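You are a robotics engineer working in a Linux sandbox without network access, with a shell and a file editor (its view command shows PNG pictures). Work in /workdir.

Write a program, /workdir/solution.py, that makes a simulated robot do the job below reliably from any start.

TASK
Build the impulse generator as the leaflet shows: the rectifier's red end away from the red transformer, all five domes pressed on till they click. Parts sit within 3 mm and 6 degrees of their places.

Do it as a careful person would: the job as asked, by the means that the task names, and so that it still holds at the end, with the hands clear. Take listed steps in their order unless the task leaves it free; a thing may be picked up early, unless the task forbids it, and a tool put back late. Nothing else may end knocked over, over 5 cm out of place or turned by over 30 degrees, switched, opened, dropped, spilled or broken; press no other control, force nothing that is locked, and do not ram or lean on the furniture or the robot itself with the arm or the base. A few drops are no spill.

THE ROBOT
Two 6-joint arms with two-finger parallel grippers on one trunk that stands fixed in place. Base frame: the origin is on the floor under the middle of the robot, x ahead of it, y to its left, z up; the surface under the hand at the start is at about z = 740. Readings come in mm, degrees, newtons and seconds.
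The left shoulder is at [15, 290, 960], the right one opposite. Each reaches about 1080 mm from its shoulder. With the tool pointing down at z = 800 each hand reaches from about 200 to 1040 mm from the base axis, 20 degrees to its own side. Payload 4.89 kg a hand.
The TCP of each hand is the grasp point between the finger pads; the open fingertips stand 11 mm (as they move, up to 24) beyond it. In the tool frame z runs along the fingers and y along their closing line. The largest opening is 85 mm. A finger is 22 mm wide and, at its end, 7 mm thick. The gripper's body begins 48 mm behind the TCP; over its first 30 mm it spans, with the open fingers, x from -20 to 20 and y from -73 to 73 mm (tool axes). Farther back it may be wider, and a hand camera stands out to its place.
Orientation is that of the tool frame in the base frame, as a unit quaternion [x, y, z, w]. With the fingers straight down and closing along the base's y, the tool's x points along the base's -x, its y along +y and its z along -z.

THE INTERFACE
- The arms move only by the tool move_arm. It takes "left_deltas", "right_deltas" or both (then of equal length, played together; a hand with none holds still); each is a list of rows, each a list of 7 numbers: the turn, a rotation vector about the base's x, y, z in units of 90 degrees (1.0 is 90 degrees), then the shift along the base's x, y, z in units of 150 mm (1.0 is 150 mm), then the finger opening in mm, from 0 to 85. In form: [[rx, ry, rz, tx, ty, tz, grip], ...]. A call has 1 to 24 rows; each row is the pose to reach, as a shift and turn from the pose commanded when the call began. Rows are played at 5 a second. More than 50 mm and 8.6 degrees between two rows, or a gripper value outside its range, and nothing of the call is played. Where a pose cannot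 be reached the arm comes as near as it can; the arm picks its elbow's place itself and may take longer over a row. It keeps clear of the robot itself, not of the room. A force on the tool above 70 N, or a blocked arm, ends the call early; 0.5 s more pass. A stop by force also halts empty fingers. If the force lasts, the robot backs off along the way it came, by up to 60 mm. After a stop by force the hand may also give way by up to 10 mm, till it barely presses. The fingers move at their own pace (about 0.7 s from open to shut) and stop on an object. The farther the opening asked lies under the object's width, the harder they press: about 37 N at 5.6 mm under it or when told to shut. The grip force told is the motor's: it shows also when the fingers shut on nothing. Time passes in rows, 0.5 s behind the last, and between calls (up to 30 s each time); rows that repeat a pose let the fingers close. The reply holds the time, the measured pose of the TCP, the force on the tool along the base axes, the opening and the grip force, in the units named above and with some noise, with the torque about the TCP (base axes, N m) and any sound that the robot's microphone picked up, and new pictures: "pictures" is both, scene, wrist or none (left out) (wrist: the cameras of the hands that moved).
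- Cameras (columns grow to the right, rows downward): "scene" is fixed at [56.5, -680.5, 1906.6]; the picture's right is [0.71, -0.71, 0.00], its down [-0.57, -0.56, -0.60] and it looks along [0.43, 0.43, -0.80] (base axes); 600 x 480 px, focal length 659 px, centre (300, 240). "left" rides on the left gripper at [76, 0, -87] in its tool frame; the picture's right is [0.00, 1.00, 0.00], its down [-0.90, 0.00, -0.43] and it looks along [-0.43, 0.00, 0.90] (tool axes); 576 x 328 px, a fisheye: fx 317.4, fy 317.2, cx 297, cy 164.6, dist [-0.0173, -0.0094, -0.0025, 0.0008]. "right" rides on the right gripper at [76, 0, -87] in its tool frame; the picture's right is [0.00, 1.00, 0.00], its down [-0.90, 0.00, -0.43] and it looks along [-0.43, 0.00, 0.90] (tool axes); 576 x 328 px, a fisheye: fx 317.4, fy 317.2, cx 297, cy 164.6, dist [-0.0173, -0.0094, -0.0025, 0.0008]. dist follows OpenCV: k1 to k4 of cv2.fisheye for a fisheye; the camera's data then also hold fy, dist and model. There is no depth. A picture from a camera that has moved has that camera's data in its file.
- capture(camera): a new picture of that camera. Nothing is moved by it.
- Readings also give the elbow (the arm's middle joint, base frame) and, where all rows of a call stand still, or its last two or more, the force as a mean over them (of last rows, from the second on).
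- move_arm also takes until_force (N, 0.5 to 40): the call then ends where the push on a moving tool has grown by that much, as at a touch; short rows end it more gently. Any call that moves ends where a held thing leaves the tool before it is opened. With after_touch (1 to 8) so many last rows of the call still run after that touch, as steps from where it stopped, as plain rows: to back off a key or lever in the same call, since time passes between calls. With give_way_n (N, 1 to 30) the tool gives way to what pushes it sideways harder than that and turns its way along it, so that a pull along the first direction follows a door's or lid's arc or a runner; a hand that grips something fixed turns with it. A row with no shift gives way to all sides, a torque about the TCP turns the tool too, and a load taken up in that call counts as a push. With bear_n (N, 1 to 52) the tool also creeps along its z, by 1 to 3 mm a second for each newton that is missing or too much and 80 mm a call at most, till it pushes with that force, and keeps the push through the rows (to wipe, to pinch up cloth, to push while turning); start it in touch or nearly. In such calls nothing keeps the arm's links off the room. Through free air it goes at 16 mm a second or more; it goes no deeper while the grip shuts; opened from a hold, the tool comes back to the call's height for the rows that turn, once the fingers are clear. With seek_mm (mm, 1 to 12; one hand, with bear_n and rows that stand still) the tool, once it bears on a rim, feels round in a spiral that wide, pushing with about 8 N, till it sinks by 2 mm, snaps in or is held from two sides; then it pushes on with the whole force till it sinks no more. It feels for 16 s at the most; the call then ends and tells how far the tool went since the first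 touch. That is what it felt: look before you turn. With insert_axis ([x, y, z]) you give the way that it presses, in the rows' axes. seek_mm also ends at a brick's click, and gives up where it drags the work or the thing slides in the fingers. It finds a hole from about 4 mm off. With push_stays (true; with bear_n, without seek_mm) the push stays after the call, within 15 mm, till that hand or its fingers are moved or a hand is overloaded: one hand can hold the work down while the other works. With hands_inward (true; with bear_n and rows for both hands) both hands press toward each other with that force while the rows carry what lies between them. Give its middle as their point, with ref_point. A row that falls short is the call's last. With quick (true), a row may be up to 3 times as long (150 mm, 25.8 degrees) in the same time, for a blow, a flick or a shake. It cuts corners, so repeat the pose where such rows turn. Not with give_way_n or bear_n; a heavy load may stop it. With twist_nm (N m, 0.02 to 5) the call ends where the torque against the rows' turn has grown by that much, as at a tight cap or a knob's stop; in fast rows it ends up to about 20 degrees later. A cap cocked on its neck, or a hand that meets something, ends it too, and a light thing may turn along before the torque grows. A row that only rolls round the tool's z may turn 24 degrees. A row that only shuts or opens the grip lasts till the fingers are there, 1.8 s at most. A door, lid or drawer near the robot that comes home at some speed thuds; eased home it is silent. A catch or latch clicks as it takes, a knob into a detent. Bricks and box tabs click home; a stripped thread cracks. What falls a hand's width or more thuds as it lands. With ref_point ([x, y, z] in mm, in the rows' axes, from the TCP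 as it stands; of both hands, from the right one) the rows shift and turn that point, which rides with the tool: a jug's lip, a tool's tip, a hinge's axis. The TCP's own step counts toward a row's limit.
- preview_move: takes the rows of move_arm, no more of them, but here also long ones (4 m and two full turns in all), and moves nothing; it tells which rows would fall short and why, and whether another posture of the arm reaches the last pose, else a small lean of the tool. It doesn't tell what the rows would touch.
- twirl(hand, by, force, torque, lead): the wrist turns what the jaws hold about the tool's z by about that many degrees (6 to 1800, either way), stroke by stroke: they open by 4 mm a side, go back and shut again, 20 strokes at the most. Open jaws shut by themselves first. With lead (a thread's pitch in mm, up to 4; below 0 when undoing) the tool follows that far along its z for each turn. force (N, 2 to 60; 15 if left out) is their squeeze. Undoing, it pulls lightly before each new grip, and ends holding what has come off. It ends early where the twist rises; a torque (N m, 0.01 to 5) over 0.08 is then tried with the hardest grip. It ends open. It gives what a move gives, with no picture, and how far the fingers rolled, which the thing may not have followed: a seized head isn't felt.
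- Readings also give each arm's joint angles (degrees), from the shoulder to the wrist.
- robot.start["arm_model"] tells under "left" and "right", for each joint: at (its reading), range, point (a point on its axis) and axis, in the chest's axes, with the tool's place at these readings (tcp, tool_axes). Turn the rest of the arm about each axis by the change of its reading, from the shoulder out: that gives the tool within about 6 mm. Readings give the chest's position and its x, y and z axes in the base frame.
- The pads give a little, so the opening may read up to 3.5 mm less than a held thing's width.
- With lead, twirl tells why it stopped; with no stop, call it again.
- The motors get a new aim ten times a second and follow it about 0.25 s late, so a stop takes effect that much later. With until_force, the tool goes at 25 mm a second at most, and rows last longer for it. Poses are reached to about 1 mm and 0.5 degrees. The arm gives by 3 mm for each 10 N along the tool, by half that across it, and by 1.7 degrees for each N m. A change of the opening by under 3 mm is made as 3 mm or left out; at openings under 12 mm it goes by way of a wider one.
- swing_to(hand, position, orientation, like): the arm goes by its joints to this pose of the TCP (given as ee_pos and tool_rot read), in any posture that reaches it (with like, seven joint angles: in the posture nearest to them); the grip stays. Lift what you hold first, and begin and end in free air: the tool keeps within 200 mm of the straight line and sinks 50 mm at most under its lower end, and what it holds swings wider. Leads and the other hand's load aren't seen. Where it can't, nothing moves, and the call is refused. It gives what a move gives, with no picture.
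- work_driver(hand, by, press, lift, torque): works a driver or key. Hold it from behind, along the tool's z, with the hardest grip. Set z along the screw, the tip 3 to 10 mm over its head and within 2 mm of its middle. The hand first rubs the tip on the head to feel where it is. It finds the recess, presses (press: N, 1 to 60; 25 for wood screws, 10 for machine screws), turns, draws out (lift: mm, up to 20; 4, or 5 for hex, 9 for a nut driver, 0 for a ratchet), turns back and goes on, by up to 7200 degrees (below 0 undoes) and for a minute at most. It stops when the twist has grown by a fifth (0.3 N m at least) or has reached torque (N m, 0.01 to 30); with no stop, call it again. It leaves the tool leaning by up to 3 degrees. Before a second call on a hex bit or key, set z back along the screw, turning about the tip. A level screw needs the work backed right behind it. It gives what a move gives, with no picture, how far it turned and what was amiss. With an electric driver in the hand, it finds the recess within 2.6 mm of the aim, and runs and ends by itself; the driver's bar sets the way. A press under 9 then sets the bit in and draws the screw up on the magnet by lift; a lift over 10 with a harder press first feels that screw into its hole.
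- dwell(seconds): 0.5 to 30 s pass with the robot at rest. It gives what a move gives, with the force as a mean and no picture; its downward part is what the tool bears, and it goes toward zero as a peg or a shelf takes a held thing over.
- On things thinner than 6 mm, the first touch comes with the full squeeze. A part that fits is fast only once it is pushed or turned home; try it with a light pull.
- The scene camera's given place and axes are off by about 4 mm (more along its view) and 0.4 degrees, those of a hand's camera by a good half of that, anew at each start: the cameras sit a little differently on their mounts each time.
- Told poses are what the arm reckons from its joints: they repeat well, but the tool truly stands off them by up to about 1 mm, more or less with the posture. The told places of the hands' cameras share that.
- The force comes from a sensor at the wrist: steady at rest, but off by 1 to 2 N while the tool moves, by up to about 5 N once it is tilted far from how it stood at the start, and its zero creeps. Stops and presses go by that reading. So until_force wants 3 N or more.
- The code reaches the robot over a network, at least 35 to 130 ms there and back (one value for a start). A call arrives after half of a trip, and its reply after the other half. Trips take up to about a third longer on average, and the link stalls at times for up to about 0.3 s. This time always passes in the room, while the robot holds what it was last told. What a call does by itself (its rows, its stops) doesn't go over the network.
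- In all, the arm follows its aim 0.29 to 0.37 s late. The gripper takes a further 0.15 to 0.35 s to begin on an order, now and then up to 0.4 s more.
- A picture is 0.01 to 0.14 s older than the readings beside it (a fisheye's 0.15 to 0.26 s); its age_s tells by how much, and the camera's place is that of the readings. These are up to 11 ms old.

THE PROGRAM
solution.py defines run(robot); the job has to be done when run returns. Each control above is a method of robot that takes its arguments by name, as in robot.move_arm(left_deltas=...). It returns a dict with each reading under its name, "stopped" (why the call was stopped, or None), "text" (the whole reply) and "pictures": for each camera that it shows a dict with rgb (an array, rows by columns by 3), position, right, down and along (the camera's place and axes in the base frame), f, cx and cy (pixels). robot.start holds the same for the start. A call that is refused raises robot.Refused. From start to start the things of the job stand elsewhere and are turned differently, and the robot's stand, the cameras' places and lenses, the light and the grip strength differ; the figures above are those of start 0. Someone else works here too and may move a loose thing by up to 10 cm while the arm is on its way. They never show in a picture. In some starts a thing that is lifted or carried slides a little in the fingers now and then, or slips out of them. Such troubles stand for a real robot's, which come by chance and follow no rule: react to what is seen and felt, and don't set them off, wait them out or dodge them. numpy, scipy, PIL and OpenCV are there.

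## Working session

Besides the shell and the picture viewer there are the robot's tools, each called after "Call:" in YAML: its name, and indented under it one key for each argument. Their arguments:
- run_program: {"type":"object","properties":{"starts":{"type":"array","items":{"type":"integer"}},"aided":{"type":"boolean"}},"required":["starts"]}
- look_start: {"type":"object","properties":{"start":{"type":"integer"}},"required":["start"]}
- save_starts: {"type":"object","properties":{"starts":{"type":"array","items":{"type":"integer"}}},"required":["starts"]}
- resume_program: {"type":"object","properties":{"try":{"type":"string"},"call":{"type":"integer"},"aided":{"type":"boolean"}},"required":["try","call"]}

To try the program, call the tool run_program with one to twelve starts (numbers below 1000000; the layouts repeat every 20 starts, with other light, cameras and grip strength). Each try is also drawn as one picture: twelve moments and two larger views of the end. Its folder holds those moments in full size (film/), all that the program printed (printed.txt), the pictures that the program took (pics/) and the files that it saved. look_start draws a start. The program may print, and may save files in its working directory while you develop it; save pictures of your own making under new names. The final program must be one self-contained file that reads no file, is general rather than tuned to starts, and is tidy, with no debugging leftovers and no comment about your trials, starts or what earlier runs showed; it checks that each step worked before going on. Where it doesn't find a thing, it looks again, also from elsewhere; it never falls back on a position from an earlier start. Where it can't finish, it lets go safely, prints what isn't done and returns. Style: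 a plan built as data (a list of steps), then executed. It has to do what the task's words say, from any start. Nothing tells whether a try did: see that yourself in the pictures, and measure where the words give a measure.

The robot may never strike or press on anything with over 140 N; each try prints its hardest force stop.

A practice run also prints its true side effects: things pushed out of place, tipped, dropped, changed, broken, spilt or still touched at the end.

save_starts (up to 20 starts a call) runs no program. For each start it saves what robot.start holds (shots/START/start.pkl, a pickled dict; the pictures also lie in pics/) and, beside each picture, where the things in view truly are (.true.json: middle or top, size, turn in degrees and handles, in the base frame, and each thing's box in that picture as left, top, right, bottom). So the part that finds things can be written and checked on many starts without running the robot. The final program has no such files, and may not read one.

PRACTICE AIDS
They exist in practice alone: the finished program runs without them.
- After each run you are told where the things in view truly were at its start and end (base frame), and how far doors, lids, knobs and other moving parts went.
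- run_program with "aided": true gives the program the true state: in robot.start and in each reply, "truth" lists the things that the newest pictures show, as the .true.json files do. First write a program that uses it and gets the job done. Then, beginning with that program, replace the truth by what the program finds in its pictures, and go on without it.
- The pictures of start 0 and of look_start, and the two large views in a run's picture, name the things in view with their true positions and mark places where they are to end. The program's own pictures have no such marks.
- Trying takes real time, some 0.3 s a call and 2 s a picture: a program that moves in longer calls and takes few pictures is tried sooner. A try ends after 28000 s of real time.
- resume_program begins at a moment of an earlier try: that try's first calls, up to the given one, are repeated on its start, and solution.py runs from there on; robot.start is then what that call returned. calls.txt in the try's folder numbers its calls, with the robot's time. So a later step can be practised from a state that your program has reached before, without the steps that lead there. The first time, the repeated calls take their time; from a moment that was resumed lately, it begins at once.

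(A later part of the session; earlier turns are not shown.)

```bash
cd /workdir && cat src/80_job.py
```

```text
# ------------------------------------------------------------------ the work

SWEEP = [(420, 400, -12), (420, 130, -12), (600, 130, -5), (790, 130, 6), (790, 400, 6), (600, 400, -5)]
LEEWAY = {**dict.fromkeys(COLUMNS + STICKS, 6.0), CUP: 4.0, DOME: 4.5}   # less than a part stands proud
PROBES = [(0, 0, 0), (0, 0, -3.5), (0, 0, 3.5), (-1.1, 0, 0), (1.1, 0, 0), (0, 1.1, 0), (0, -1.1, 0),
          (0, 0, -7), (0, 0, 7), (1.3, 1.3, 0), (-1.3, -1.3, 0), (1.3, -1.3, 0), (-1.3, 1.3, 0)]


def pad_frame(hold):
    """In the tool: a frame on the held part's axis between the pads, its z along that axis."""
    axis = unit(hold[:3, 2] * (1, 0, 1))
    frame = shift(place_of(hold) + hold[:3, 2] * ((8 * Z - place_of(hold)) @ hold[:3, 2]))
    frame[:3, :3] = np.column_stack([np.cross(Y, axis), Y, axis])
    return frame


def centred(hold):
    """The hold once the pads have pushed the part into their middle."""
    frame = pad_frame(hold)
    squared = turn(swing(hold[:3, 2], frame[:3, 2]))
    return shift(place_of(frame) * (1, 0, 1)) @ squared @ shift(-place_of(frame)) @ hold


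class Builder:
    def __init__(self, robot):
        self.hands = [Hand(robot, side) for side in ('left', 'right')]
        self.bench, self.sweeps = None, 0

    # ---- getting about

    def send_home(self, hand):
        if length(place_of(hand.aim) - place_of(hand.home)) > 30:
            hand.move(*(self.bench.room().route(hand, hand.home) if self.bench else [hand.home]))

    def idle_hands(self):
        return [hand for hand in self.hands if not hand.load]

    def route(self, hand, goal):
        """Gets the other hand out of the way, if it is idle, and gives this hand's way."""
        for other in self.idle_hands():
            if other is not hand:
                self.send_home(other)
        return self.bench.room().route(hand, goal) if self.bench else [goal]

    # ---- looking

    def sweep(self):
        """Pictures of the whole table, from other places at each call."""
        forward, yaw = [(0, 0), (50, 25), (-40, -25)][self.sweeps % 3]
        self.sweeps += 1
        pictures = []
        for hand in self.hands:
            self.send_home(hand)
        for hand in self.hands:
            hand.grip = 85.0
            own = [hand.look(hand.within_reach(tool_pose((x + forward, y * hand.sign, HIGH), yaw, lean)))
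                   for x, y, lean in SWEEP]
            if self.sweeps == 1:
                hand.camera.balance(own)
            pictures += own
            hand.move(hand.home)
        return pictures

    def set_up(self):
        """Finds the fixed things, and by the plate how the cameras sit on the hands."""
        pictures = []
        for _ in range(3):
            pictures += self.sweep()
            view = Overview(pictures)
            plate, leaflet = find_plate(view), find_leaflet(view)
            if plate and leaflet:
                break
        else:
            raise Setback('the plate or the leaflet is not to be seen')
        self.bench = Bench(plate, find_table(view, plate), leaflet, find_rack(view))
        for hand in self.hands:
            for yaw, height in ((70 * hand.sign, 235), (0, 205), (-70 * hand.sign, 235)):
                tool = tool_pose((*place_of(plate.pose)[:2], TABLE + height), yaw, -8)
                pictures.append(hand.look(*self.route(hand, hand.within_reach(tool))))
        plate.pose = Match(plate.shape, pictures, self.bench.towers['red']).refine(
            plate.pose, (5, 5, 0, 0, 0, 3), reaches=(6, 4, 3, 2, 1.5, 1.5),
            cameras=[hand.camera for hand in self.hands])
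        self.bench = Bench(plate, self.bench.table, leaflet, self.bench.rack)
        self.take_stock(pictures)

    def peer(self, place):
        """A picture of this place from as near as a hand gets, if any does."""
        room = self.bench.room()
        for height, yaw in itertools.product((160, 215), (0, 60, -60)):
            tools = [(hand, hand.within_reach(tool_pose((*place[:2], TABLE + height), yaw)))
                     for hand in self.hands]
            hand, tool = min(tools, key=lambda pair: length(place_of(pair[1]) - place)
                             + 10 * pair[0].strain(pair[1]))
            if full_strain(hand, tool) < math.inf and room.gap(hand, tool, 85) > 15:
                return [hand.look(*self.route(hand, tool))]
        return []

    def take_stock(self, pictures, known=None):
        """Finds the loose parts; looks closer where in doubt, and again where some are missing."""
        for attempt in range(4):
            search = Search(pictures, self.bench)
            search.first_look() if known is None else search.look_again(known)
            doubts = search.doubts()
            search.accept(0.72)
            self.bench.loose = search.found
            if doubts and attempt % 2 == 0:
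                pictures = pictures + sum((self.peer(place) for place in doubts[:4]), [])
            elif search.missing and attempt < 2:
                pictures = pictures + self.sweep()
            else:
                break

    def side_view(self, hand, thing, above):
        """For the parts that one picture leaves in doubt: a pose that sees them from the side."""
        room, pivot = self.bench.room(), shift(thing.middle)
        for rise, angle in itertools.product((0, 40), (90, 60, 40)):
            poses = [shift(Z * rise) @ pivot @ turn(Z * sign * angle) @ inverse(pivot) @ above
                     for sign in (-1, 1) if thing.fallen or thing.name in (*STICKS, DOME)]
            for pose in sorted(poses, key=hand.strain):
                if (full_strain(hand, pose) < math.inf and room.gap(hand, pose, hand.grip) > 12
                        and abs(yaw_and_swing(pose)[0] - yaw_and_swing(above)[0]) < 120):
                    return [pose]
        return []

    def look_closely(self, thing, pictures):
        """Sees exactly where a loose part is."""
        match = self.bench.match(thing, pictures)
        pose = max((fit_resting(thing.name, thing.pose, match, reach) for reach in (3, 12)),
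                   key=match.likeness)
        if match.likeness(pose) < (0.75 if thing.fallen else 0.87) * SURE[thing.name]:
            raise Setback(f'the {thing.name} is not where it was')
        thing.pose = settled(thing.name, pose, match, self.bench.ground(place_of(pose)))

    def check_hold(self, hand, picture):
        """Sees how the part lies in the fingers by now. True if it has slid."""
        name, tool = hand.load.name, picture.tool
        match, frame = Match(hand.load.shape, [picture]), tool @ pad_frame(hand.hold)
        spin, tilt = 3 * (name in COLUMNS), 4 * (name != DOME)
        before = match.refine(tool @ hand.hold, (0, 0.4, 0, 0, 0, 0), frame)
        steady = match.search([before], grid(2, 0.5, [tool[:3, 0]]))
        steady = match.refine(steady, (0.5, 0.3, 0.15, 0, 0, spin), frame)
        tilts = range(-3 * tilt, 3 * tilt + 1, 4)
        slid = match.search([frame @ turn(Y * angle) @ inverse(frame) @ before for angle in tilts],
                            np.arange(-6, 14, 0.7)[:, None] * -Z)
        slid = match.refine(slid, (0.15, 0.3, 0.5, 0, tilt / 8, spin), frame)
        has_slid = (match.edge_scores(slid)[0] > match.edge_scores(steady)[0] + 0.08
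                    and max(length(place_of(slid - before)), angle_between(slid, before) / 2) > 2.5)
        pose = slid if has_slid else steady
        if match.likeness(pose) < 0.3:
            raise Setback(f'the {name} is not to be seen in the fingers')
        hold = inverse(tool) @ pose
        if not has_slid:
            hold[0, 3] += 0.7 * (hand.hold - hold)[0, 3]    # the close-up told this better
        hand.hold = hold
        return has_slid

    # ---- handling

    def pick(self, thing, goals):
        """Takes the part so that it can be brought to one of the goals. None if no hand can."""
        room = self.bench.room([thing])
        choice = choose_grip(self.idle_hands(), thing, room, goals)
        for _ in range(3):
            if not choice.hand:
                return None
            hand = choice.hand
            hand.grip = choice.opening
            views = self.side_view(hand, thing, hover(choice.tool)) + [hover(choice.tool)]
            self.look_closely(thing, [hand.look(*self.route(hand, view)) for view in views])
            choice = choose_grip(self.idle_hands(), thing, room, goals, ready=hand)
            if choice.hand is hand and angle_between(choice.tool, hand.aim) < 35:
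                break
        else:
            raise Setback(f'no steady grip on the {thing.name} was found')
        if hand.grip != choice.opening:
            hand.set_grip(choice.opening)
        hand.move(*self.route(hand, hover(choice.tool)))
        if hand.feel(way_in(choice.tool), 7, 10) or hand.feel(choice.tool, 7, 4):
            raise Setback(f'the fingers met something on their way to the {thing.name}')
        hand.set_grip(thing.width - 8)
        if abs(hand.opening - thing.width) > 3:
            hand.set_grip(choice.opening)
            raise Setback(f'the fingers missed the {thing.name}')
        self.bench.loose.remove(thing)
        hand.load, hand.hold = thing, centred(inverse(hand.tool) @ thing.pose)
        return hand

    def plan_release(self, hand, goals):
        choice = choose_release(hand, hand.load.width, hand.hold, goals, self.bench.room(), leeway=1.5)
        if not choice.hand:
            raise Setback(f'the {hand.load.name} cannot be put down as it is held')
        return choice

    def lower(self, hand, tool, leeway):
        """Lets the held part down. True if it got within the leeway of this pose of the tool."""
        above = shift(Z * 22) @ tool
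        start = at_height(tool, max(hand.aim[2, 3], above[2, 3]))
        hand.move(start, rest=1)
        touched = hand.feel(above, 7, 10) or hand.feel(shift(Z * -12) @ tool, 5, 3)
        if not (touched and hand.holding):
            raise Setback(f'the {hand.load.name} met nothing where it was to stand')
        home = hand.tool[2, 3] - tool[2, 3] < leeway
        hand.move(at_height(hand.aim, hand.tool[2, 3]) if home else start, rest=1)
        return home

    def let_go(self, hand, choice):
        """Opens the fingers and backs off; gives the part and a picture of it."""
        thing, hand.load = hand.load, None
        thing.pose = choice.tool @ hand.hold
        hand.set_grip(choice.opening)
        return thing, hand.look(way_in(hand.aim), hover(hand.aim))

    def set_down(self, hand):
        """Puts the held part onto a free place on the table."""
        goals = self.bench.parking(hand.load)
        for leeway in (5, 10, 25):
            above = hover(self.plan_release(hand, goals).tool)
            picture = hand.look(*self.route(hand, above))
            with suppress(Setback):             # out of sight, it is still put down by feel
                self.check_hold(hand, picture)
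            spot = (above @ hand.hold)[:2, 3]
            near = [length(pose[:2, 3] - spot) < 30 for _, pose in goals]
            choice = self.plan_release(hand, list(itertools.compress(goals, near)))
            hand.move(*self.route(hand, hover(choice.tool)))
            if self.lower(hand, choice.tool, leeway):
                self.bench.loose.append(self.let_go(hand, choice)[0])
                return
            goals = [goal for goal, taken in zip(goals, near) if not taken]
        raise Setback(f'no free place for the {hand.load.name} was found')

    def hand_over(self, giver, lean):
        """Holds a toppled part up, its top upward, for the other hand to take. Gives that hand."""
        bench, (taker,) = self.bench, self.idle_hands()
        place = np.array([420, -250 * giver.sign, HIGH])
        yaw = giver.wrist(tool_pose(place))[1]
        low, high = tool_pose(place, yaw), tool_pose(place + Z * 1.35 * lean, yaw, lean)
        over = high[2, 3] + 150
        self.check_hold(giver, giver.look(*self.route(giver, low)))
        thing = Thing(giver.load.name, high @ giver.hold)
        try:
            taker.move(at_height(taker.home, over))
            giver.move(high, rest=2)
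            bench.loose.append(thing)
            bench.grippers = [Gripper(giver.tool, giver.opening)]
            if thing.toppled or not self.pick(thing, bench.parking(thing)):
                raise Setback(f'the {thing.name} cannot be taken over')
            giver.load = None
            giver.set_grip(thing.width + 20)
        finally:
            bench.loose, bench.grippers = [other for other in bench.loose if other is not thing], []
            taker.retreat(at_height(taker.aim, over), at_height(taker.home, over), taker.home)
            giver.retreat(low)
        return taker

    def move_aside(self, thing):
        """Puts the part onto a free place, upright if that can be done. False if no hand gets it."""
        hand = self.pick(thing, self.bench.parking(thing))
        if hand and thing.toppled and offering_lean(hand.hold):
            hand = self.hand_over(hand, offering_lean(hand.hold))
        if hand:
            self.set_down(hand)
        return bool(hand)

    def clear_the_way(self):
        """Moves the parts that the towers would stand on or shut in."""
        bench, towers = self.bench, self.bench.finished_towers()

        def cost(thing, extra=()):
            return choose_grip(self.hands, thing, bench.room([thing], extra)).cost

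        site = Room([tower.hull for tower in towers])
        near = [thing for thing in bench.loose if site.tree.query(thing.middle)[0] < 110]
        blocking = [thing for thing in near
                    if site.load_gap(thing) < 10 or cost(thing, towers) > cost(thing) + 2]
        for thing in sorted(blocking, key=cost):
            self.move_aside(thing)

    def fetch(self, name, goals):
        """Takes up a part of this name, after moving it or its neighbours if no grip will do."""
        def cost(part):
            return choose_grip(self.hands, part, self.bench.room([part]), goals).cost

        shifted = []
        for _ in range(5):
            parts = [thing for thing in self.bench.loose if thing.name == name]
            if not parts:
                raise Setback(f'no {name} is to be seen')
            parts = [part for part in parts if not part.fallen] or parts
            thing = min(parts, key=cost) if len(parts) > 1 else parts[0]
            hand = not thing.fallen and self.pick(thing, goals)
            if hand:
                return hand
            near = sorted(self.bench.loose, key=lambda other: length(other.middle - thing.middle))
            near = [other for other in near[:4] if other.fallen or other not in shifted]
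            shifted.append(next((other for other in near if self.move_aside(other)), None))
            if not shifted[-1]:
                break
        raise Setback(f'the {name} cannot be gripped')

    def viewpoint(self, hand, tool):
        """A pose near this one from which the camera sees past the held part to its seat."""
        room, sides = self.bench.room(), [(-10, 65), (-10, -65)]
        back, across = unit(tool[:3, 0] * (1, 1, 0)), unit(tool[:3, 1] * (1, 1, 0))
        for height, (x, y) in itertools.product(
                (45, 70), sides if hand.load.name in STICKS else [(-25, 0), (0, 45), (0, -45)]):
            pose = shift(back * x + across * y + Z * height) @ tool
            if (full_strain(hand, pose) < math.inf and room.gap(hand, pose, hand.opening) > 8
                    and room.load_gap(Thing(hand.load.name, pose @ hand.hold)) > 10):
                return pose
        return shift(Z * 45) @ tool

    # ---- the steps of the plan

    def fit(self, step):
        """Brings the step's part onto its post or posts, unless it is there."""
        if self.bench.has(step.part, step.posts):
            return
        bench, bases = self.bench, self.bench.bases(step.posts)

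        def goals():
            return [(0.0, pose) for pose in alike(step.part, seat_on(step.part, bases))]

        hand = self.fetch(step.part, goals())
        probes = iter(PROBES)
        for _ in PROBES:
            planned = self.plan_release(hand, goals()).tool
            picture = hand.look(*self.route(hand, self.viewpoint(hand, planned)))
            if self.check_hold(hand, picture):
                probes = iter(PROBES)
            held = Thing(step.part, picture.tool @ hand.hold)
            for base in bases:
                match = bench.match(base, [picture], [held])
                base.pose = match.refine(base.pose, (1.2, 1.2, 0, 0, 0, 0))
            choice = self.plan_release(hand, [
                (angle_between(pose @ inverse(hand.hold), planned) / 20, pose) for _, pose in goals()])
            hand.move(*self.route(hand, shift(Z * 45) @ choice.tool))
            hand.heard, pivot = '', shift(place_of(choice.tool @ hand.hold))
            x, y, yaw = next(probes)
            tool = pivot @ nudge((x, y, 0, 0, 0, yaw)) @ inverse(pivot) @ choice.tool
            if self.lower(hand, tool, LEEWAY[step.part]):
                break
        else:
            raise Setback(f'the {step.part} does not go home')
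        thing, picture = self.let_go(hand, choice)
        if not self.sits(step, [picture]):
            raise Setback(f'the {step.part} does not sit as it should')
        if 'snap' in hand.heard:
            bench.clicked.add(step.posts)

    def sits(self, step, pictures):
        """Whether the pictures show the step's part in its place; if so it counts as built."""
        bases = self.bench.bases(step.posts)
        thing = Thing(step.part, seat_on(step.part, bases))
        match = self.bench.match(thing, pictures)
        match.others = [other for other in match.others if step.part in STICKS or other not in bases]
        poses = [match.refine(thing.pose, (1, 1, 1, 0, 0, 0), reaches=(2, 1.5)),
                 fit_resting(step.part, thing.pose, match, 1.5)]
        poses = [pose for pose in poses if length(place_of(pose - thing.pose)) < 4
                 and match.likeness(pose) > (0.65 if step.part == DOME else 0.35)]
        if not poses:
            return False
        pose = poses[-1]
        if step.part not in STICKS:
            pose = shift(place_of(pose - thing.pose)) @ thing.pose
        self.bench.add(Thing(step.part, pose), step.posts)
        return True

    def press(self, step):
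        """Presses a dome with the shut fingertips, harder and harder, till it clicks."""
        self.fit(step)
        if step.posts in self.bench.clicked:
            return
        dome, = self.bench.bases(step.posts)
        room, top = self.bench.room([dome]), apply(dome.pose, Z * dome.shape.top)
        tools = [tool_pose(top, yaw, lean) @ shift(Z * -fingertip(0))
                 for yaw in range(-90, 91, 15) for lean in (0, 6, 12)]
        hand, tool = min(
            ((hand, tool) for hand in self.hands for tool in tools if room.gap(hand, tool, 0) > 8),
            key=lambda pair: full_strain(*pair) + length(yaw_and_swing(pair[1])[1]) / 6
            + 0.5 * (length(place_of(pair[0].aim) - top) > 200))
        hand.grip, hand.heard = 0.0, ''
        hand.move(*self.route(hand, hover(tool)))
        hand.set_grip(0)
        hand.move(shift(Z * 14) @ tool, rest=3)
        unloaded = hand.reading('wrist_force')
        if not hand.feel(shift(Z * -8) @ tool, 5, 3):
            raise Setback('the fingers found no dome to press')
        while ('snap' not in hand.heard and length(hand.reading('wrist_force') - unloaded) < 52
               and hand.tool[2, 3] > tool[2, 3] - 6 and hand.aim[2, 3] > tool[2, 3] - 35):
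            hand.move(shift(Z * -3.5) @ hand.aim, rest=1)
        hand.move(hover(tool))
        if 'snap' not in hand.heard:
            raise Setback('the dome did not click')
        self.bench.clicked.add(step.posts)

    # ---- going through with it

    def free_hands(self):
        """Lifts the hands clear and puts down what is still held."""
        for hand in self.hands:
            if hand.aim[2, 3] < CRUISE - 5:
                hand.feel(way_in(hand.aim), 30, 10)
                hand.retreat(hand.within_reach(at_height(hand.aim, CRUISE)))
            if not hand.holding:
                hand.load = None
        for hand in self.hands:
            if hand.load:
                self.set_down(hand)

    def recover(self, step):
        """Sorts out the hands, sees whether the step's part is in its place, and looks round."""
        self.free_hands()
        self.bench.forget(step.part, step.posts)
        pictures = self.sweep()
        seat = seat_on(step.part, self.bench.bases(step.posts))
        self.sits(step, self.peer(place_of(seat)) or pictures)
        self.take_stock(pictures, self.bench.loose)

    def carry_out(self, step):
        for attempt in range(6):
            try:
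                if attempt:
                    self.recover(step)
                if attempt or step is PLAN[0]:
                    self.clear_the_way()
                return step.action(self, step)
            except Setback as setback:
                print(f'{step}: {setback}')
        raise Setback('it was tried six times')

    def withdraw(self):
        self.free_hands()
        for hand in self.hands:
            self.send_home(hand)


@dataclass(frozen=True)
class Step:
    action: object
    part: str
    posts: tuple

    def __str__(self):
        return f'{self.action.__name__} the {self.part} at {" and ".join(self.posts)}'


PLAN = [
    Step(Builder.fit, 'support insulator', ('brown',)),
    Step(Builder.fit, 'blue capacitor', ('blue',)),
    Step(Builder.fit, 'tail resistor', ('white',)),
    Step(Builder.fit, 'yellow capacitor', ('yellow',)),
    *(Step(Builder.fit, CUP, (colour,)) for colour in POSTS),
    Step(Builder.fit, 'rectifier stick', ('red', 'brown')),
    Step(Builder.fit, 'green resistor', ('brown', 'blue')),
    Step(Builder.fit, 'spark gap tube', ('blue', 'white')),
    Step(Builder.fit, 'orange resistor', ('white', 'yellow')),
    *(Step(action, DOME, (colour,)) for colour in POSTS for action in (Builder.fit, Builder.press)),
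]


def run(robot):
    builder, left = Builder(robot), list(PLAN)
    try:
        builder.set_up()
        while left:
            builder.carry_out(left[0])
            left.pop(0)
    except (Setback, robot.Refused) as reason:
        print(f'Stopping: {reason}. Not done:', *left, sep='\n  ')
    try:
        builder.withdraw()
    except (Setback, robot.Refused) as reason:
        print(f'The hands are not clear: {reason}')
    if not left:
        print('The impulse generator is built.')
```

```bash
cd /workdir && cat src/50_hand.py src/40_find.py
```

```text
# ------------------------------------------------------------------ the hands

CRUISE = TABLE + 215        # a load at this height clears everything but the leaflet
HIGH = TABLE + 310          # and the hand at this height clears that too


class Setback(Exception):
    """Something didn't go as planned; the step has to be taken up afresh."""


class Hand:
    """One arm, moved by absolute poses of its tool."""

    def __init__(self, robot, side):
        self.robot, self.side, self.camera = robot, side, Camera()
        self.sign = 1 if side == 'left' else -1
        self.home = tool_pose((430, 480 * self.sign, HIGH))
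        self.reply, self.heard, self.grip = robot.start, '', 85.0
        self.aim = self.tool
        self.load, self.hold = None, None       # the part in the fingers and its pose there
        model = robot.start['arm_model'][side]
        chest = shift(robot.start['chest position'])
        chest[:3, :3] = np.transpose(robot.start['chest axes'])
        points, axes = apply(chest, model['point']), np.array(model['axis']) @ chest[:3, :3].T
        self.shoulder = points[0]
        self.stretch = sum(length(np.cross(points[b] - points[a], axes[1]))
                           for a, b in ((1, 3), (3, 4)))
        self.sidestep = (points[5] - points[0]) @ axes[1]
        self.wrist_link = abs((points[6] - points[5]) @ axes[5])
        self.tool_link = abs((apply(chest, model['tcp']) - points[5]) @ axes[6])

    def reading(self, name):
        return np.array(self.reply[f'{self.side}_{name}'], float)

    @property
    def tool(self):
        pose = shift(self.reading('ee_pos'))
        pose[:3, :3] = Rotation.from_quat(self.reading('tool_rot')).as_matrix()
        return pose

    @property
    def opening(self):
        return float(self.reading('grip_width'))

    @property
    def holding(self):
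        """Whether the load still keeps the fingers apart."""
        return bool(self.load) and self.opening > self.load.width - 5

    def wrist(self, tool):
        """The wrist's three joints, from the tool back, and the way that the arm points."""
        outer = place_of(tool) - self.tool_link * tool[:3, 2]
        ahead = outer - self.shoulder
        way = heading(ahead) - math.degrees(math.asin(np.clip(self.sidestep / length(ahead[:2]), -1, 1)))
        across = turn(Z * way)[:3, 1]
        inner = outer - self.wrist_link * unit(np.cross(tool[:3, 2], across))
        return np.array([outer, inner, inner - self.sidestep * across]), way

    def strain(self, tool):
        """How awkward this pose is for the arm: 0 at best, infinite out of reach."""
        joints, way = self.wrist(tool)
        spare = self.stretch - length(joints[2] - self.shoulder)
        yaw, off = yaw_and_swing(tool)
        if (not 14 < spare < 590 or max(abs(yaw), abs(yaw - way)) > 155 or length(off) > 55
                or tool[1, 3] * self.sign < -270):
            return math.inf
        return (length(off) / 20) ** 2 + ((yaw - way) / 110) ** 2 + 10 / spare

    def within_reach(self, tool):
        """The pose, drawn toward the shoulder as far as it has to be."""
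        back = unit((self.shoulder - place_of(tool)) * (1, 1, 0))
        poses = (shift(back * distance) @ tool for distance in range(0, 400, 15))
        return next((pose for pose in poses if self.strain(pose) < math.inf), self.home)

    def play(self, poses, **options):
        """One call through these poses. False if it ended early or fell short."""
        start = self.aim
        rows = [[*rotation_vector(pose @ inverse(start)) / 90,
                 *(place_of(pose) - place_of(start)) / 150, self.grip] for pose in poses]
        self.reply = self.robot.move_arm(**{f'{self.side}_deltas': np.array(rows).tolist()}, **options)
        text = self.reply['text']
        self.heard += ''.join(line for line in text.splitlines() if line.startswith('heard'))
        done = not self.reply['stopped'] and 'out of reach' not in text
        if done:
            self.aim = poses[-1]
        elif 'lies on the row' in text:
            way = place_of(poses[-1]) - place_of(start)
            gone = (place_of(self.tool) - place_of(start)) @ way / max(way @ way, 1e-6)
            self.aim = between(start, poses[-1], gone)
        else:
            self.aim = self.tool
        return done

    def move(self, *goals, rest=0):
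        """Goes through free air in straight legs that begin and end gently."""
        poses = []
        for start, goal in zip((self.aim, *goals), goals):
            rows = max(length(place_of(goal) - place_of(start)) / 45,
                       length(np.subtract(*(np.r_[yaw_and_swing(p)] for p in (start, goal)))) / 8)
            ramp = [0.25, 0.6] if rows > 1.7 else [0.5] if rows > 0.3 else []
            shares = np.cumsum(ramp + [1] * math.ceil(max(rows - 2 * sum(ramp), 0.1)) + ramp[::-1])
            poses += [between(start, goal, share) for share in shares / shares[-1] if rows > 0.003]
        poses += [goals[-1]] * rest
        for first in range(0, len(poses), 24):
            if not self.play(poses[first:first + 24]):
                raise Setback(f'the {self.side} arm was stopped: {self.reply["stopped"]}')

    def retreat(self, *goals):
        """Like move, but it goes on after one stop, as when the load is lost on the way."""
        try:
            self.move(*goals)
        except Setback:
            self.move(*goals)

    def feel(self, goal, force, step):
        """Goes slowly toward the goal till something is touched. True if it was."""
        rows = min(math.ceil(length(place_of(goal) - place_of(self.aim)) / step + 0.01), 24)
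        return not self.play([between(self.aim, goal, (k + 1) / rows) for k in range(rows)],
                             until_force=force)

        self.grip = float(opening)
        self.play([self.aim] * 4)

    def look(self, *goals):
        """Goes by these poses, comes to rest and takes a picture."""
        self.move(*goals, rest=2)
        astray = length(place_of(self.tool) - place_of(self.aim)) > 1.2
        self.aim = between(self.aim, self.tool, 1.0 if astray else 0.4)
        data = self.robot.capture(camera=self.side)['pictures'][self.side]
        return Picture(data, self.camera, self.tool, self.opening)


# ------------------------------------------------------------------ finding things

CELL = 3.0
AREA = np.array([[240.0, -700.0], [1110.0, 630.0]])     # where things may stand
TABLE = 740.0
LYING = turn(Y * 90)                                    # lays a shape's z along x
SURE = {**dict.fromkeys(COLUMNS + STICKS, 0.45),         # likenesses that leave no doubt
        'tail resistor': 0.55, CUP: 0.46, DOME: 0.69}
ATTITUDES = [turn(Z * 360 * k / count) @ turn(Y * 22.5 * step)
             for step, count in enumerate((1, 6, 11, 15, 16, 15, 11, 6, 1)) for k in range(count)]


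class Overview:
    """Several pictures, without the known things, laid onto level planes and averaged."""

    def __init__(self, pictures, known=()):
        self.pictures, self.layers, self.maps = pictures, {}, {}
        known = [thing for thing in known if thing.name != 'socket']
        self.covers = [picture.covered(known) for picture in pictures]
        steps = [np.arange(low, high, CELL) for low, high in AREA.T]
        self.places = np.stack(np.meshgrid(*steps, [TABLE], indexing='ij'), -1)[:, :, 0]

    def layer(self, height):
        """For each picture: the cells that it shows at this height, their pixels and weights."""
        if height not in self.layers:
            points, self.layers[height] = self.places.reshape(-1, 3) + Z * height, []
            for picture, cover in zip(self.pictures, self.covers):
                steep = unit(place_of(picture.pose) - points)[:, 2]
                cells = np.flatnonzero(steep > 0.68)
                pixels = picture.project(points[cells])
                shown = picture.shows(points[cells], pixels)
                shown[shown] = ~cover[tuple(pixels[shown].astype(int).T[::-1])]
                columns, rows = np.rint(pixels[shown]).astype(np.int16).T
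                cells = cells[shown].astype(np.int32)
                self.layers[height].append((cells, rows, columns, np.float16(steep[cells] ** 2)))
        return self.layers[height]

    def map(self, paint, height):
        if (paint, height) not in self.maps:
            total, weight = np.zeros((2, self.places.size // 3), np.float32)
            for picture, (cells, rows, columns, weights) in zip(self.pictures, self.layer(height)):
                total[cells] += picture.paint(paint)[rows, columns] / 255 * weights
                weight[cells] += weights
            self.maps[paint, height] = (total / (weight + 1e-3)).reshape(self.places.shape[:2])
        return self.maps[paint, height]

    def mean(self, paint, height, spots, yaw=0.0):
        """For each cell, the paint's share at these spots around it."""
        cells = np.rint(apply(turn(Z * yaw), spots)[:, :2] / CELL).astype(int)
        reach = np.abs(cells).max()
        kernel = np.zeros((2 * reach + 1,) * 2, np.float32)
        np.add.at(kernel, tuple((cells + reach).T), 1 / len(cells))
        return cv2.filter2D(self.map(paint, height), -1, kernel, borderType=cv2.BORDER_CONSTANT)

    def within(self, pose, low, high):
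        """Which cells lie in a rectangle of this pose's frame."""
        local = apply(inverse(pose), self.places)[..., :2]
        return ((local > low) & (local < high)).all(-1)

    def peaks(self, scorer, yaws, count=1, allowed=True):
        """The best places and yaws by the scorer, as poses on the table with their scores."""
        scores = np.array([scorer(yaw) for yaw in yaws])
        best, found = np.where(allowed, scores.max(0), -np.inf), []
        for _ in range(count):
            cell = np.unravel_index(best.argmax(), best.shape)
            yaw = yaws[scores[(slice(None), *cell)].argmax()]
            found.append((shift(self.places[cell]) @ turn(Z * yaw), best[cell]))
            best[length(self.places - self.places[cell]) < 22] = -np.inf
        return found

    def best_views(self, place, count=6):
        shown = [picture for picture in self.pictures if picture.shows(place[None])[0]
                 and unit(place_of(picture.pose) - place)[2] > 0.62]
        return sorted(shown, key=lambda picture: length(place_of(picture.pose) - place))[:count]


def patch(half_x, half_y, x=0.0, y=0.0, step=CELL):
    return block((x - half_x, y - half_y, 0), (x + half_x, y + half_y, 0), step)


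def circle(radius, colour):
    return ring(radius, 0, CELL)[:, :3] + post(colour)


def find_plate(view):
    def scorer(yaw):
        rings = sum(view.mean(colour, 16, circle(28.5, colour), yaw)
                    for colour in ('yellow', 'blue', 'brown'))
        return (rings + view.mean('grey', 16, patch(90, 144, step=9), yaw)
                + view.mean('red', 16, circle(20, 'red'), yaw)) / 5

    pose, score = view.peaks(scorer, np.arange(-180, 180, 4))[0]
    if score > 0.4:
        pose = Match(SHAPES['plate'], view.pictures).refine(
            shift(Z * PLATE_THICK) @ pose, (5, 5, 0, 0, 0, 3), reaches=(6, 4, 3))
        return Thing('plate', pose)


def find_table(view, plate):
    """The corners of the green top round the plate."""
    green = cv2.erode((view.map('table', 0) > 0.7).astype(np.uint8), np.ones((3, 3), np.uint8))
    patches = cv2.connectedComponents(green, connectivity=4)[1]
    around = patches[view.within(plate.pose, (-150, -200), (150, 200))]
    places = view.places[patches == np.bincount(around, around > 0).argmax(), :2]
    return np.array([places.min(0), places.max(0)])


def find_rack(view):
    def scorer(yaw):
        return (view.mean('wood', 8, patch(92, 52, step=6), yaw)
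                - view.mean('wood', 8, frame_of(101, 61, 0, 6)[:, :3], yaw))

    pose, score = view.peaks(scorer, np.arange(-90, 90, 4))[0]
    if score > 0.35:
        match = Match(SHAPES['rack'], view.best_views(place_of(pose)))
        return Thing('rack', match.refine(pose, (5, 5, 0, 0, 0, 3), reaches=(5, 3, 2)))


def find_leaflet(view):
    ends = np.vstack([patch(0, 9, 8, y) for y in (-228, 228)])

    def scorer(yaw):
        face = sum(view.mean('table', height, patch(0, 204, height * 143 / 265), yaw)
                   for height in (16, 88))
        return (view.mean('table', 8, patch(3, 204, -10), yaw) - face
                + view.mean('table', 16, ends, yaw) / 2
                + view.mean('grey', 88, patch(0, 204, 88 * 143 / 265), yaw) / 2)

    pose, score = view.peaks(scorer, np.arange(-45, 46, 2))[0]
    if score > 0.9:
        match = Match(SHAPES['leaflet'], view.pictures)
        return Thing('leaflet', match.refine(pose, (5, 5, 0, 0, 0, 2), reaches=(8, 5, 3)))


def likely_places(view, shape, rest, count, allowed, by_edges=False):
    """Where the overview has the paints that the shape shows when it rests so."""
    eye = apply(inverse(rest), (100, 0, 5000))
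    points, paints = shape.patches(eye, rest[2, :3])
    groups = {paint: apply(rest, points[paints == paint]) for paint in set(paints)}
    points, _, paints = shape.skin
    for paint in set(paints) - set(groups) - {'', 'grey', 'metal'}:
        groups[paint] = apply(rest, points[paints == paint] * (0.4, 0.4, 1))
    if by_edges:
        groups['edges'] = apply(rest, shape.edges(eye)[:, :3])
    around = patch(66, 66)
    gaps = cKDTree(apply(rest, shape.hull) * (1, 1, 0)).query(around)[0]
    halo = around[(gaps > 6) & (gaps < 10)]

    def contrast(paint, spots, yaw):
        height = 8 * round(spots[:, 2].mean() / 8)
        return view.mean(paint, height, spots, yaw) - 0.7 * view.mean(paint, height, halo, yaw)

    yaws = [0] if abs(rest[2, 2]) > 0.9 else np.arange(0, 360, 15)
    peaks = view.peaks(lambda yaw: sum(contrast(*group, yaw) for group in groups.items()),
                       yaws, count, allowed)
    return [pose @ rest for pose, score in peaks if score > (0.1 if by_edges else 0.25)]


def grounded(shape, attitude, place):
    """The pose in this attitude with the shape's middle over the place and its lowest point on it."""
    lowest = apply(attitude, shape.hull)[:, 2].min()
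    return shift(place - np.r_[apply(attitude, shape.middle)[:2], lowest]) @ attitude


def fit_resting(name, pose, match, reach):
    """The pose of a part that rests within about this reach of the given pose."""
    thing = Thing(name, pose)
    tilt = 10 * thing.fallen
    yaws = [0] if not (name in STICKS or tilt) else range(-18, 19, 6) if reach > 5 else (-6, 0, 6)
    pose = match.search([turned_about(thing.middle, yaw) @ pose for yaw in yaws], grid(reach, 1.5))
    if name in STICKS:
        return match.refine(pose, (3, 3, 3, 0, 6, 5), pose @ inverse(LYING), (4, 3, 2, 1.5))
    pivot, depth = shift(match.shape.middle), 1.5 * thing.fallen
    pose = match.refine(pose, (3, 3, depth, tilt, tilt, 0), pose @ pivot,
                        (5, 4, 3, 2) if tilt else (3, 2))
    if name != DOME:
        pose = max((pose @ turn(Z * yaw) for yaw in range(-45, 45, 5)),
                   key=lambda trial: match.edge_scores(trial, grid(0.5, 0.5)).max())
    return match.refine(pose, (2, 2, depth, tilt, tilt, 5 * (name != DOME)), pose @ pivot,
                        (2, 1.5, 1.5))


def settled(name, pose, match, ground):
    """The part's pose, set level on the ground if it is nearly so."""
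    if name in STICKS and abs(pose[2, 3] - ground - 9) < 2.5 and abs(pose[2, 2]) < 0.085:
        flat = shift((*place_of(pose)[:2], ground + 9)) @ turn(Z * heading(pose[:3, 2]))
        return match.refine(flat @ LYING, (2, 2, 0, 0, 0, 3), flat, (2, 1.5))
    if Thing(name, pose).fallen and abs(pose[2, 3] - ground) < 3 and pose[2, 2] > 0.99:
        return fit_resting(name, shift((*place_of(pose)[:2], ground)), match, 1.5)
    return pose


def rests_freely(name, pose):
    """Whether a round part can lie so without leaning on something."""
    tilt = length(swing(Z, pose[:3, 2]))
    if name == DOME:
        return not 5 < tilt < 155
    return tilt < 5 or 84 < tilt < 98 or (name == CUP and 148 < tilt < 166)


def best_apart(rated, distance):
    """Of these (merit, place), the places from the best on, but none near a better one."""
    places = []
    for _, place in sorted(rated, key=lambda pair: -pair[0]):
        if all(length(place - other) > distance for other in places):
            places.append(place)
    return places


def overlap(first, second):
    """Whether two parts would have to stand in each other."""
    return length(first.middle - second.middle) < 12 or any(
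        a.shape.contains(apply(inverse(a.pose), b.hull)).mean() > 0.06
        for a, b in ((first, second), (second, first)))


class Search:
    """Finds the loose parts in some pictures.

    A trial is a part in a pose with its merit, which is 1 where the pictures leave no doubt.
    """

    def __init__(self, pictures, bench):
        self.bench, self.found, self.trials = bench, [], []
        self.view = view = Overview(pictures, bench.built)
        self.free = (view.within(np.eye(4), bench.table[0] - 25, bench.table[1] + 25)
                     & ~view.within(bench.leaflet.pose, (-10, -215), (290, 215)))

    def first_look(self):
        """The plainer a part looks, the later it is sought, so that it isn't taken for another."""
        for name in (*COLUMNS, CUP, *STICKS, DOME):
            self.try_laid_out(name)
            self.accept(1.0)

    def look_again(self, known):
        """Sees which parts have stayed; the others may be anywhere, in any attitude."""
        for thing in known:
            self.try_pose(thing.name, thing.pose)
        self.accept(0.85)
        bench = self.bench
        self.view = Overview(self.view.pictures, bench.built + self.found)
        self.free &= self.view.within(np.eye(4), bench.table[0] - 5, bench.table[1] + 5)
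        for name in self.missing:
            self.try_laid_out(name)
            self.try_fallen(name)

    @property
    def missing(self):
        return self.bench.wanted - Counter(thing.name for thing in self.found)

    def fits_in(self, thing):
        return not any(overlap(thing, other) for other in self.found + self.bench.built)

    def match(self, name, place):
        return Match(SHAPES[name], self.view.best_views(place), self.bench.built + self.found)

    def places(self, name, rest, cells, by_edges=False):
        count = self.missing[name] + (6 if SHAPES[name].inside else 3)
        return likely_places(self.view, SHAPES[name], rest, count, cells & self.free, by_edges)

    def try_pose(self, name, pose):
        thing, odds = Thing(name, pose), 1.0
        match = self.match(name, thing.middle)
        if match.paint_scores(pose)[0] > 0.2:
            thing.pose = fit_resting(name, pose, match, 6 if thing.fallen else 3)
            if thing.fallen:
                ground = self.bench.ground(thing.middle)
                thing.pose = settled(name, thing.pose, match, ground)
                lift = max(abs(thing.hull[:, 2].min() - ground) - 3, 0)
                odds = (1 if rests_freely(name, thing.pose) else 0.75) / (1 + (lift / 8) ** 2)
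            self.trials.append((odds * match.likeness(thing.pose) / SURE[name], thing))

    def try_laid_out(self, name):
        """Seeks a part as the kit is laid out: standing on the table, a stick also raised."""
        view, bench = self.view, self.bench
        low = ~view.within(bench.plate.pose, (-105, -160), (105, 160))
        rests = [(np.eye(4), low)]
        if name in STICKS:
            raised = view.within(bench.plate.pose, (-115, -170), (115, 170))
            if bench.rack:
                raised |= view.within(bench.rack.pose, (-105, -65), (105, 65))
            rests = [(shift(Z * 10) @ LYING, low), (shift(Z * 23) @ LYING, raised)]
        for rest, cells in rests if self.missing[name] else ():
            for pose in self.places(name, rest, cells):
                self.try_pose(name, pose)

    def try_fallen(self, name):
        """Seeks a round part in any attitude, on the plate and the rack too."""
        on_plate = self.view.within(self.bench.plate.pose, np.negative(PLATE_HALF), PLATE_HALF)
        if name in COLUMNS:
            for ground, cells in ((0 * Z, ~on_plate), (PLATE_THICK * Z, on_plate)):
                lying = grounded(SHAPES[name], turn(Y * 92), ground)
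                for pose in self.places(name, shift(ground), cells, by_edges=True):
                    self.try_pose(name, pose)
                for pose in self.places(name, lying, cells, by_edges=True):
                    self.try_pose(name, pose)
                    self.try_pose(name, turned_about(Thing(name, pose).middle, 180) @ pose)
        elif name not in STICKS:
            places = [place_of(pose) for pose in self.places(DOME, np.eye(4), ~on_plate)]
            for place in places + self.round_things_on_plate():
                self.try_attitudes(name, np.r_[place[:2], self.bench.ground(place)])

    def round_things_on_plate(self):
        """Their places; paint is of no use for this on the grey plate."""
        scans, posts = [], [place_of(tower[0].pose) for tower in self.bench.towers.values()]
        for tile in apply(self.bench.plate.pose, patch(76, 133, step=38)):
            match = self.match(DOME, tile)
            poses = [grounded(match.shape, turn(Y * tilt), tile) for tilt in (0, 180)]
            thing = Thing(DOME, match.search(poses, grid(19, 2)))
            if length((thing.middle - posts)[:, :2]).min() > 28 and self.fits_in(thing):
                scans.append((match.likeness(thing.pose), thing.middle))
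        return best_apart(scans, 20)[:3]

    def try_attitudes(self, name, place):
        match = self.match(name, place + Z * 15)
        poses = sorted((match.search([grounded(match.shape, attitude, place)], grid(8, 2))
                        for attitude in ATTITUDES), key=match.likeness)
        for freely in (True, False):
            for pose in [pose for pose in poses if rests_freely(name, pose) == freely][-3:]:
                self.try_pose(name, pose)

    def accept(self, least):
        for merit, thing in sorted(self.trials, key=lambda trial: -trial[0]):
            if merit > least and self.missing[thing.name] and self.fits_in(thing):
                self.found.append(thing)
                gaps = length((self.view.places - thing.middle)[..., :2])
                self.free &= gaps > thing.shape.radius + 8

    def doubts(self):
        """The places that call for a closer look."""
        return best_apart([(merit, thing.middle) for merit, thing in self.trials
                           if merit > 0.5 and self.missing[thing.name] and self.fits_in(thing)], 40)
```

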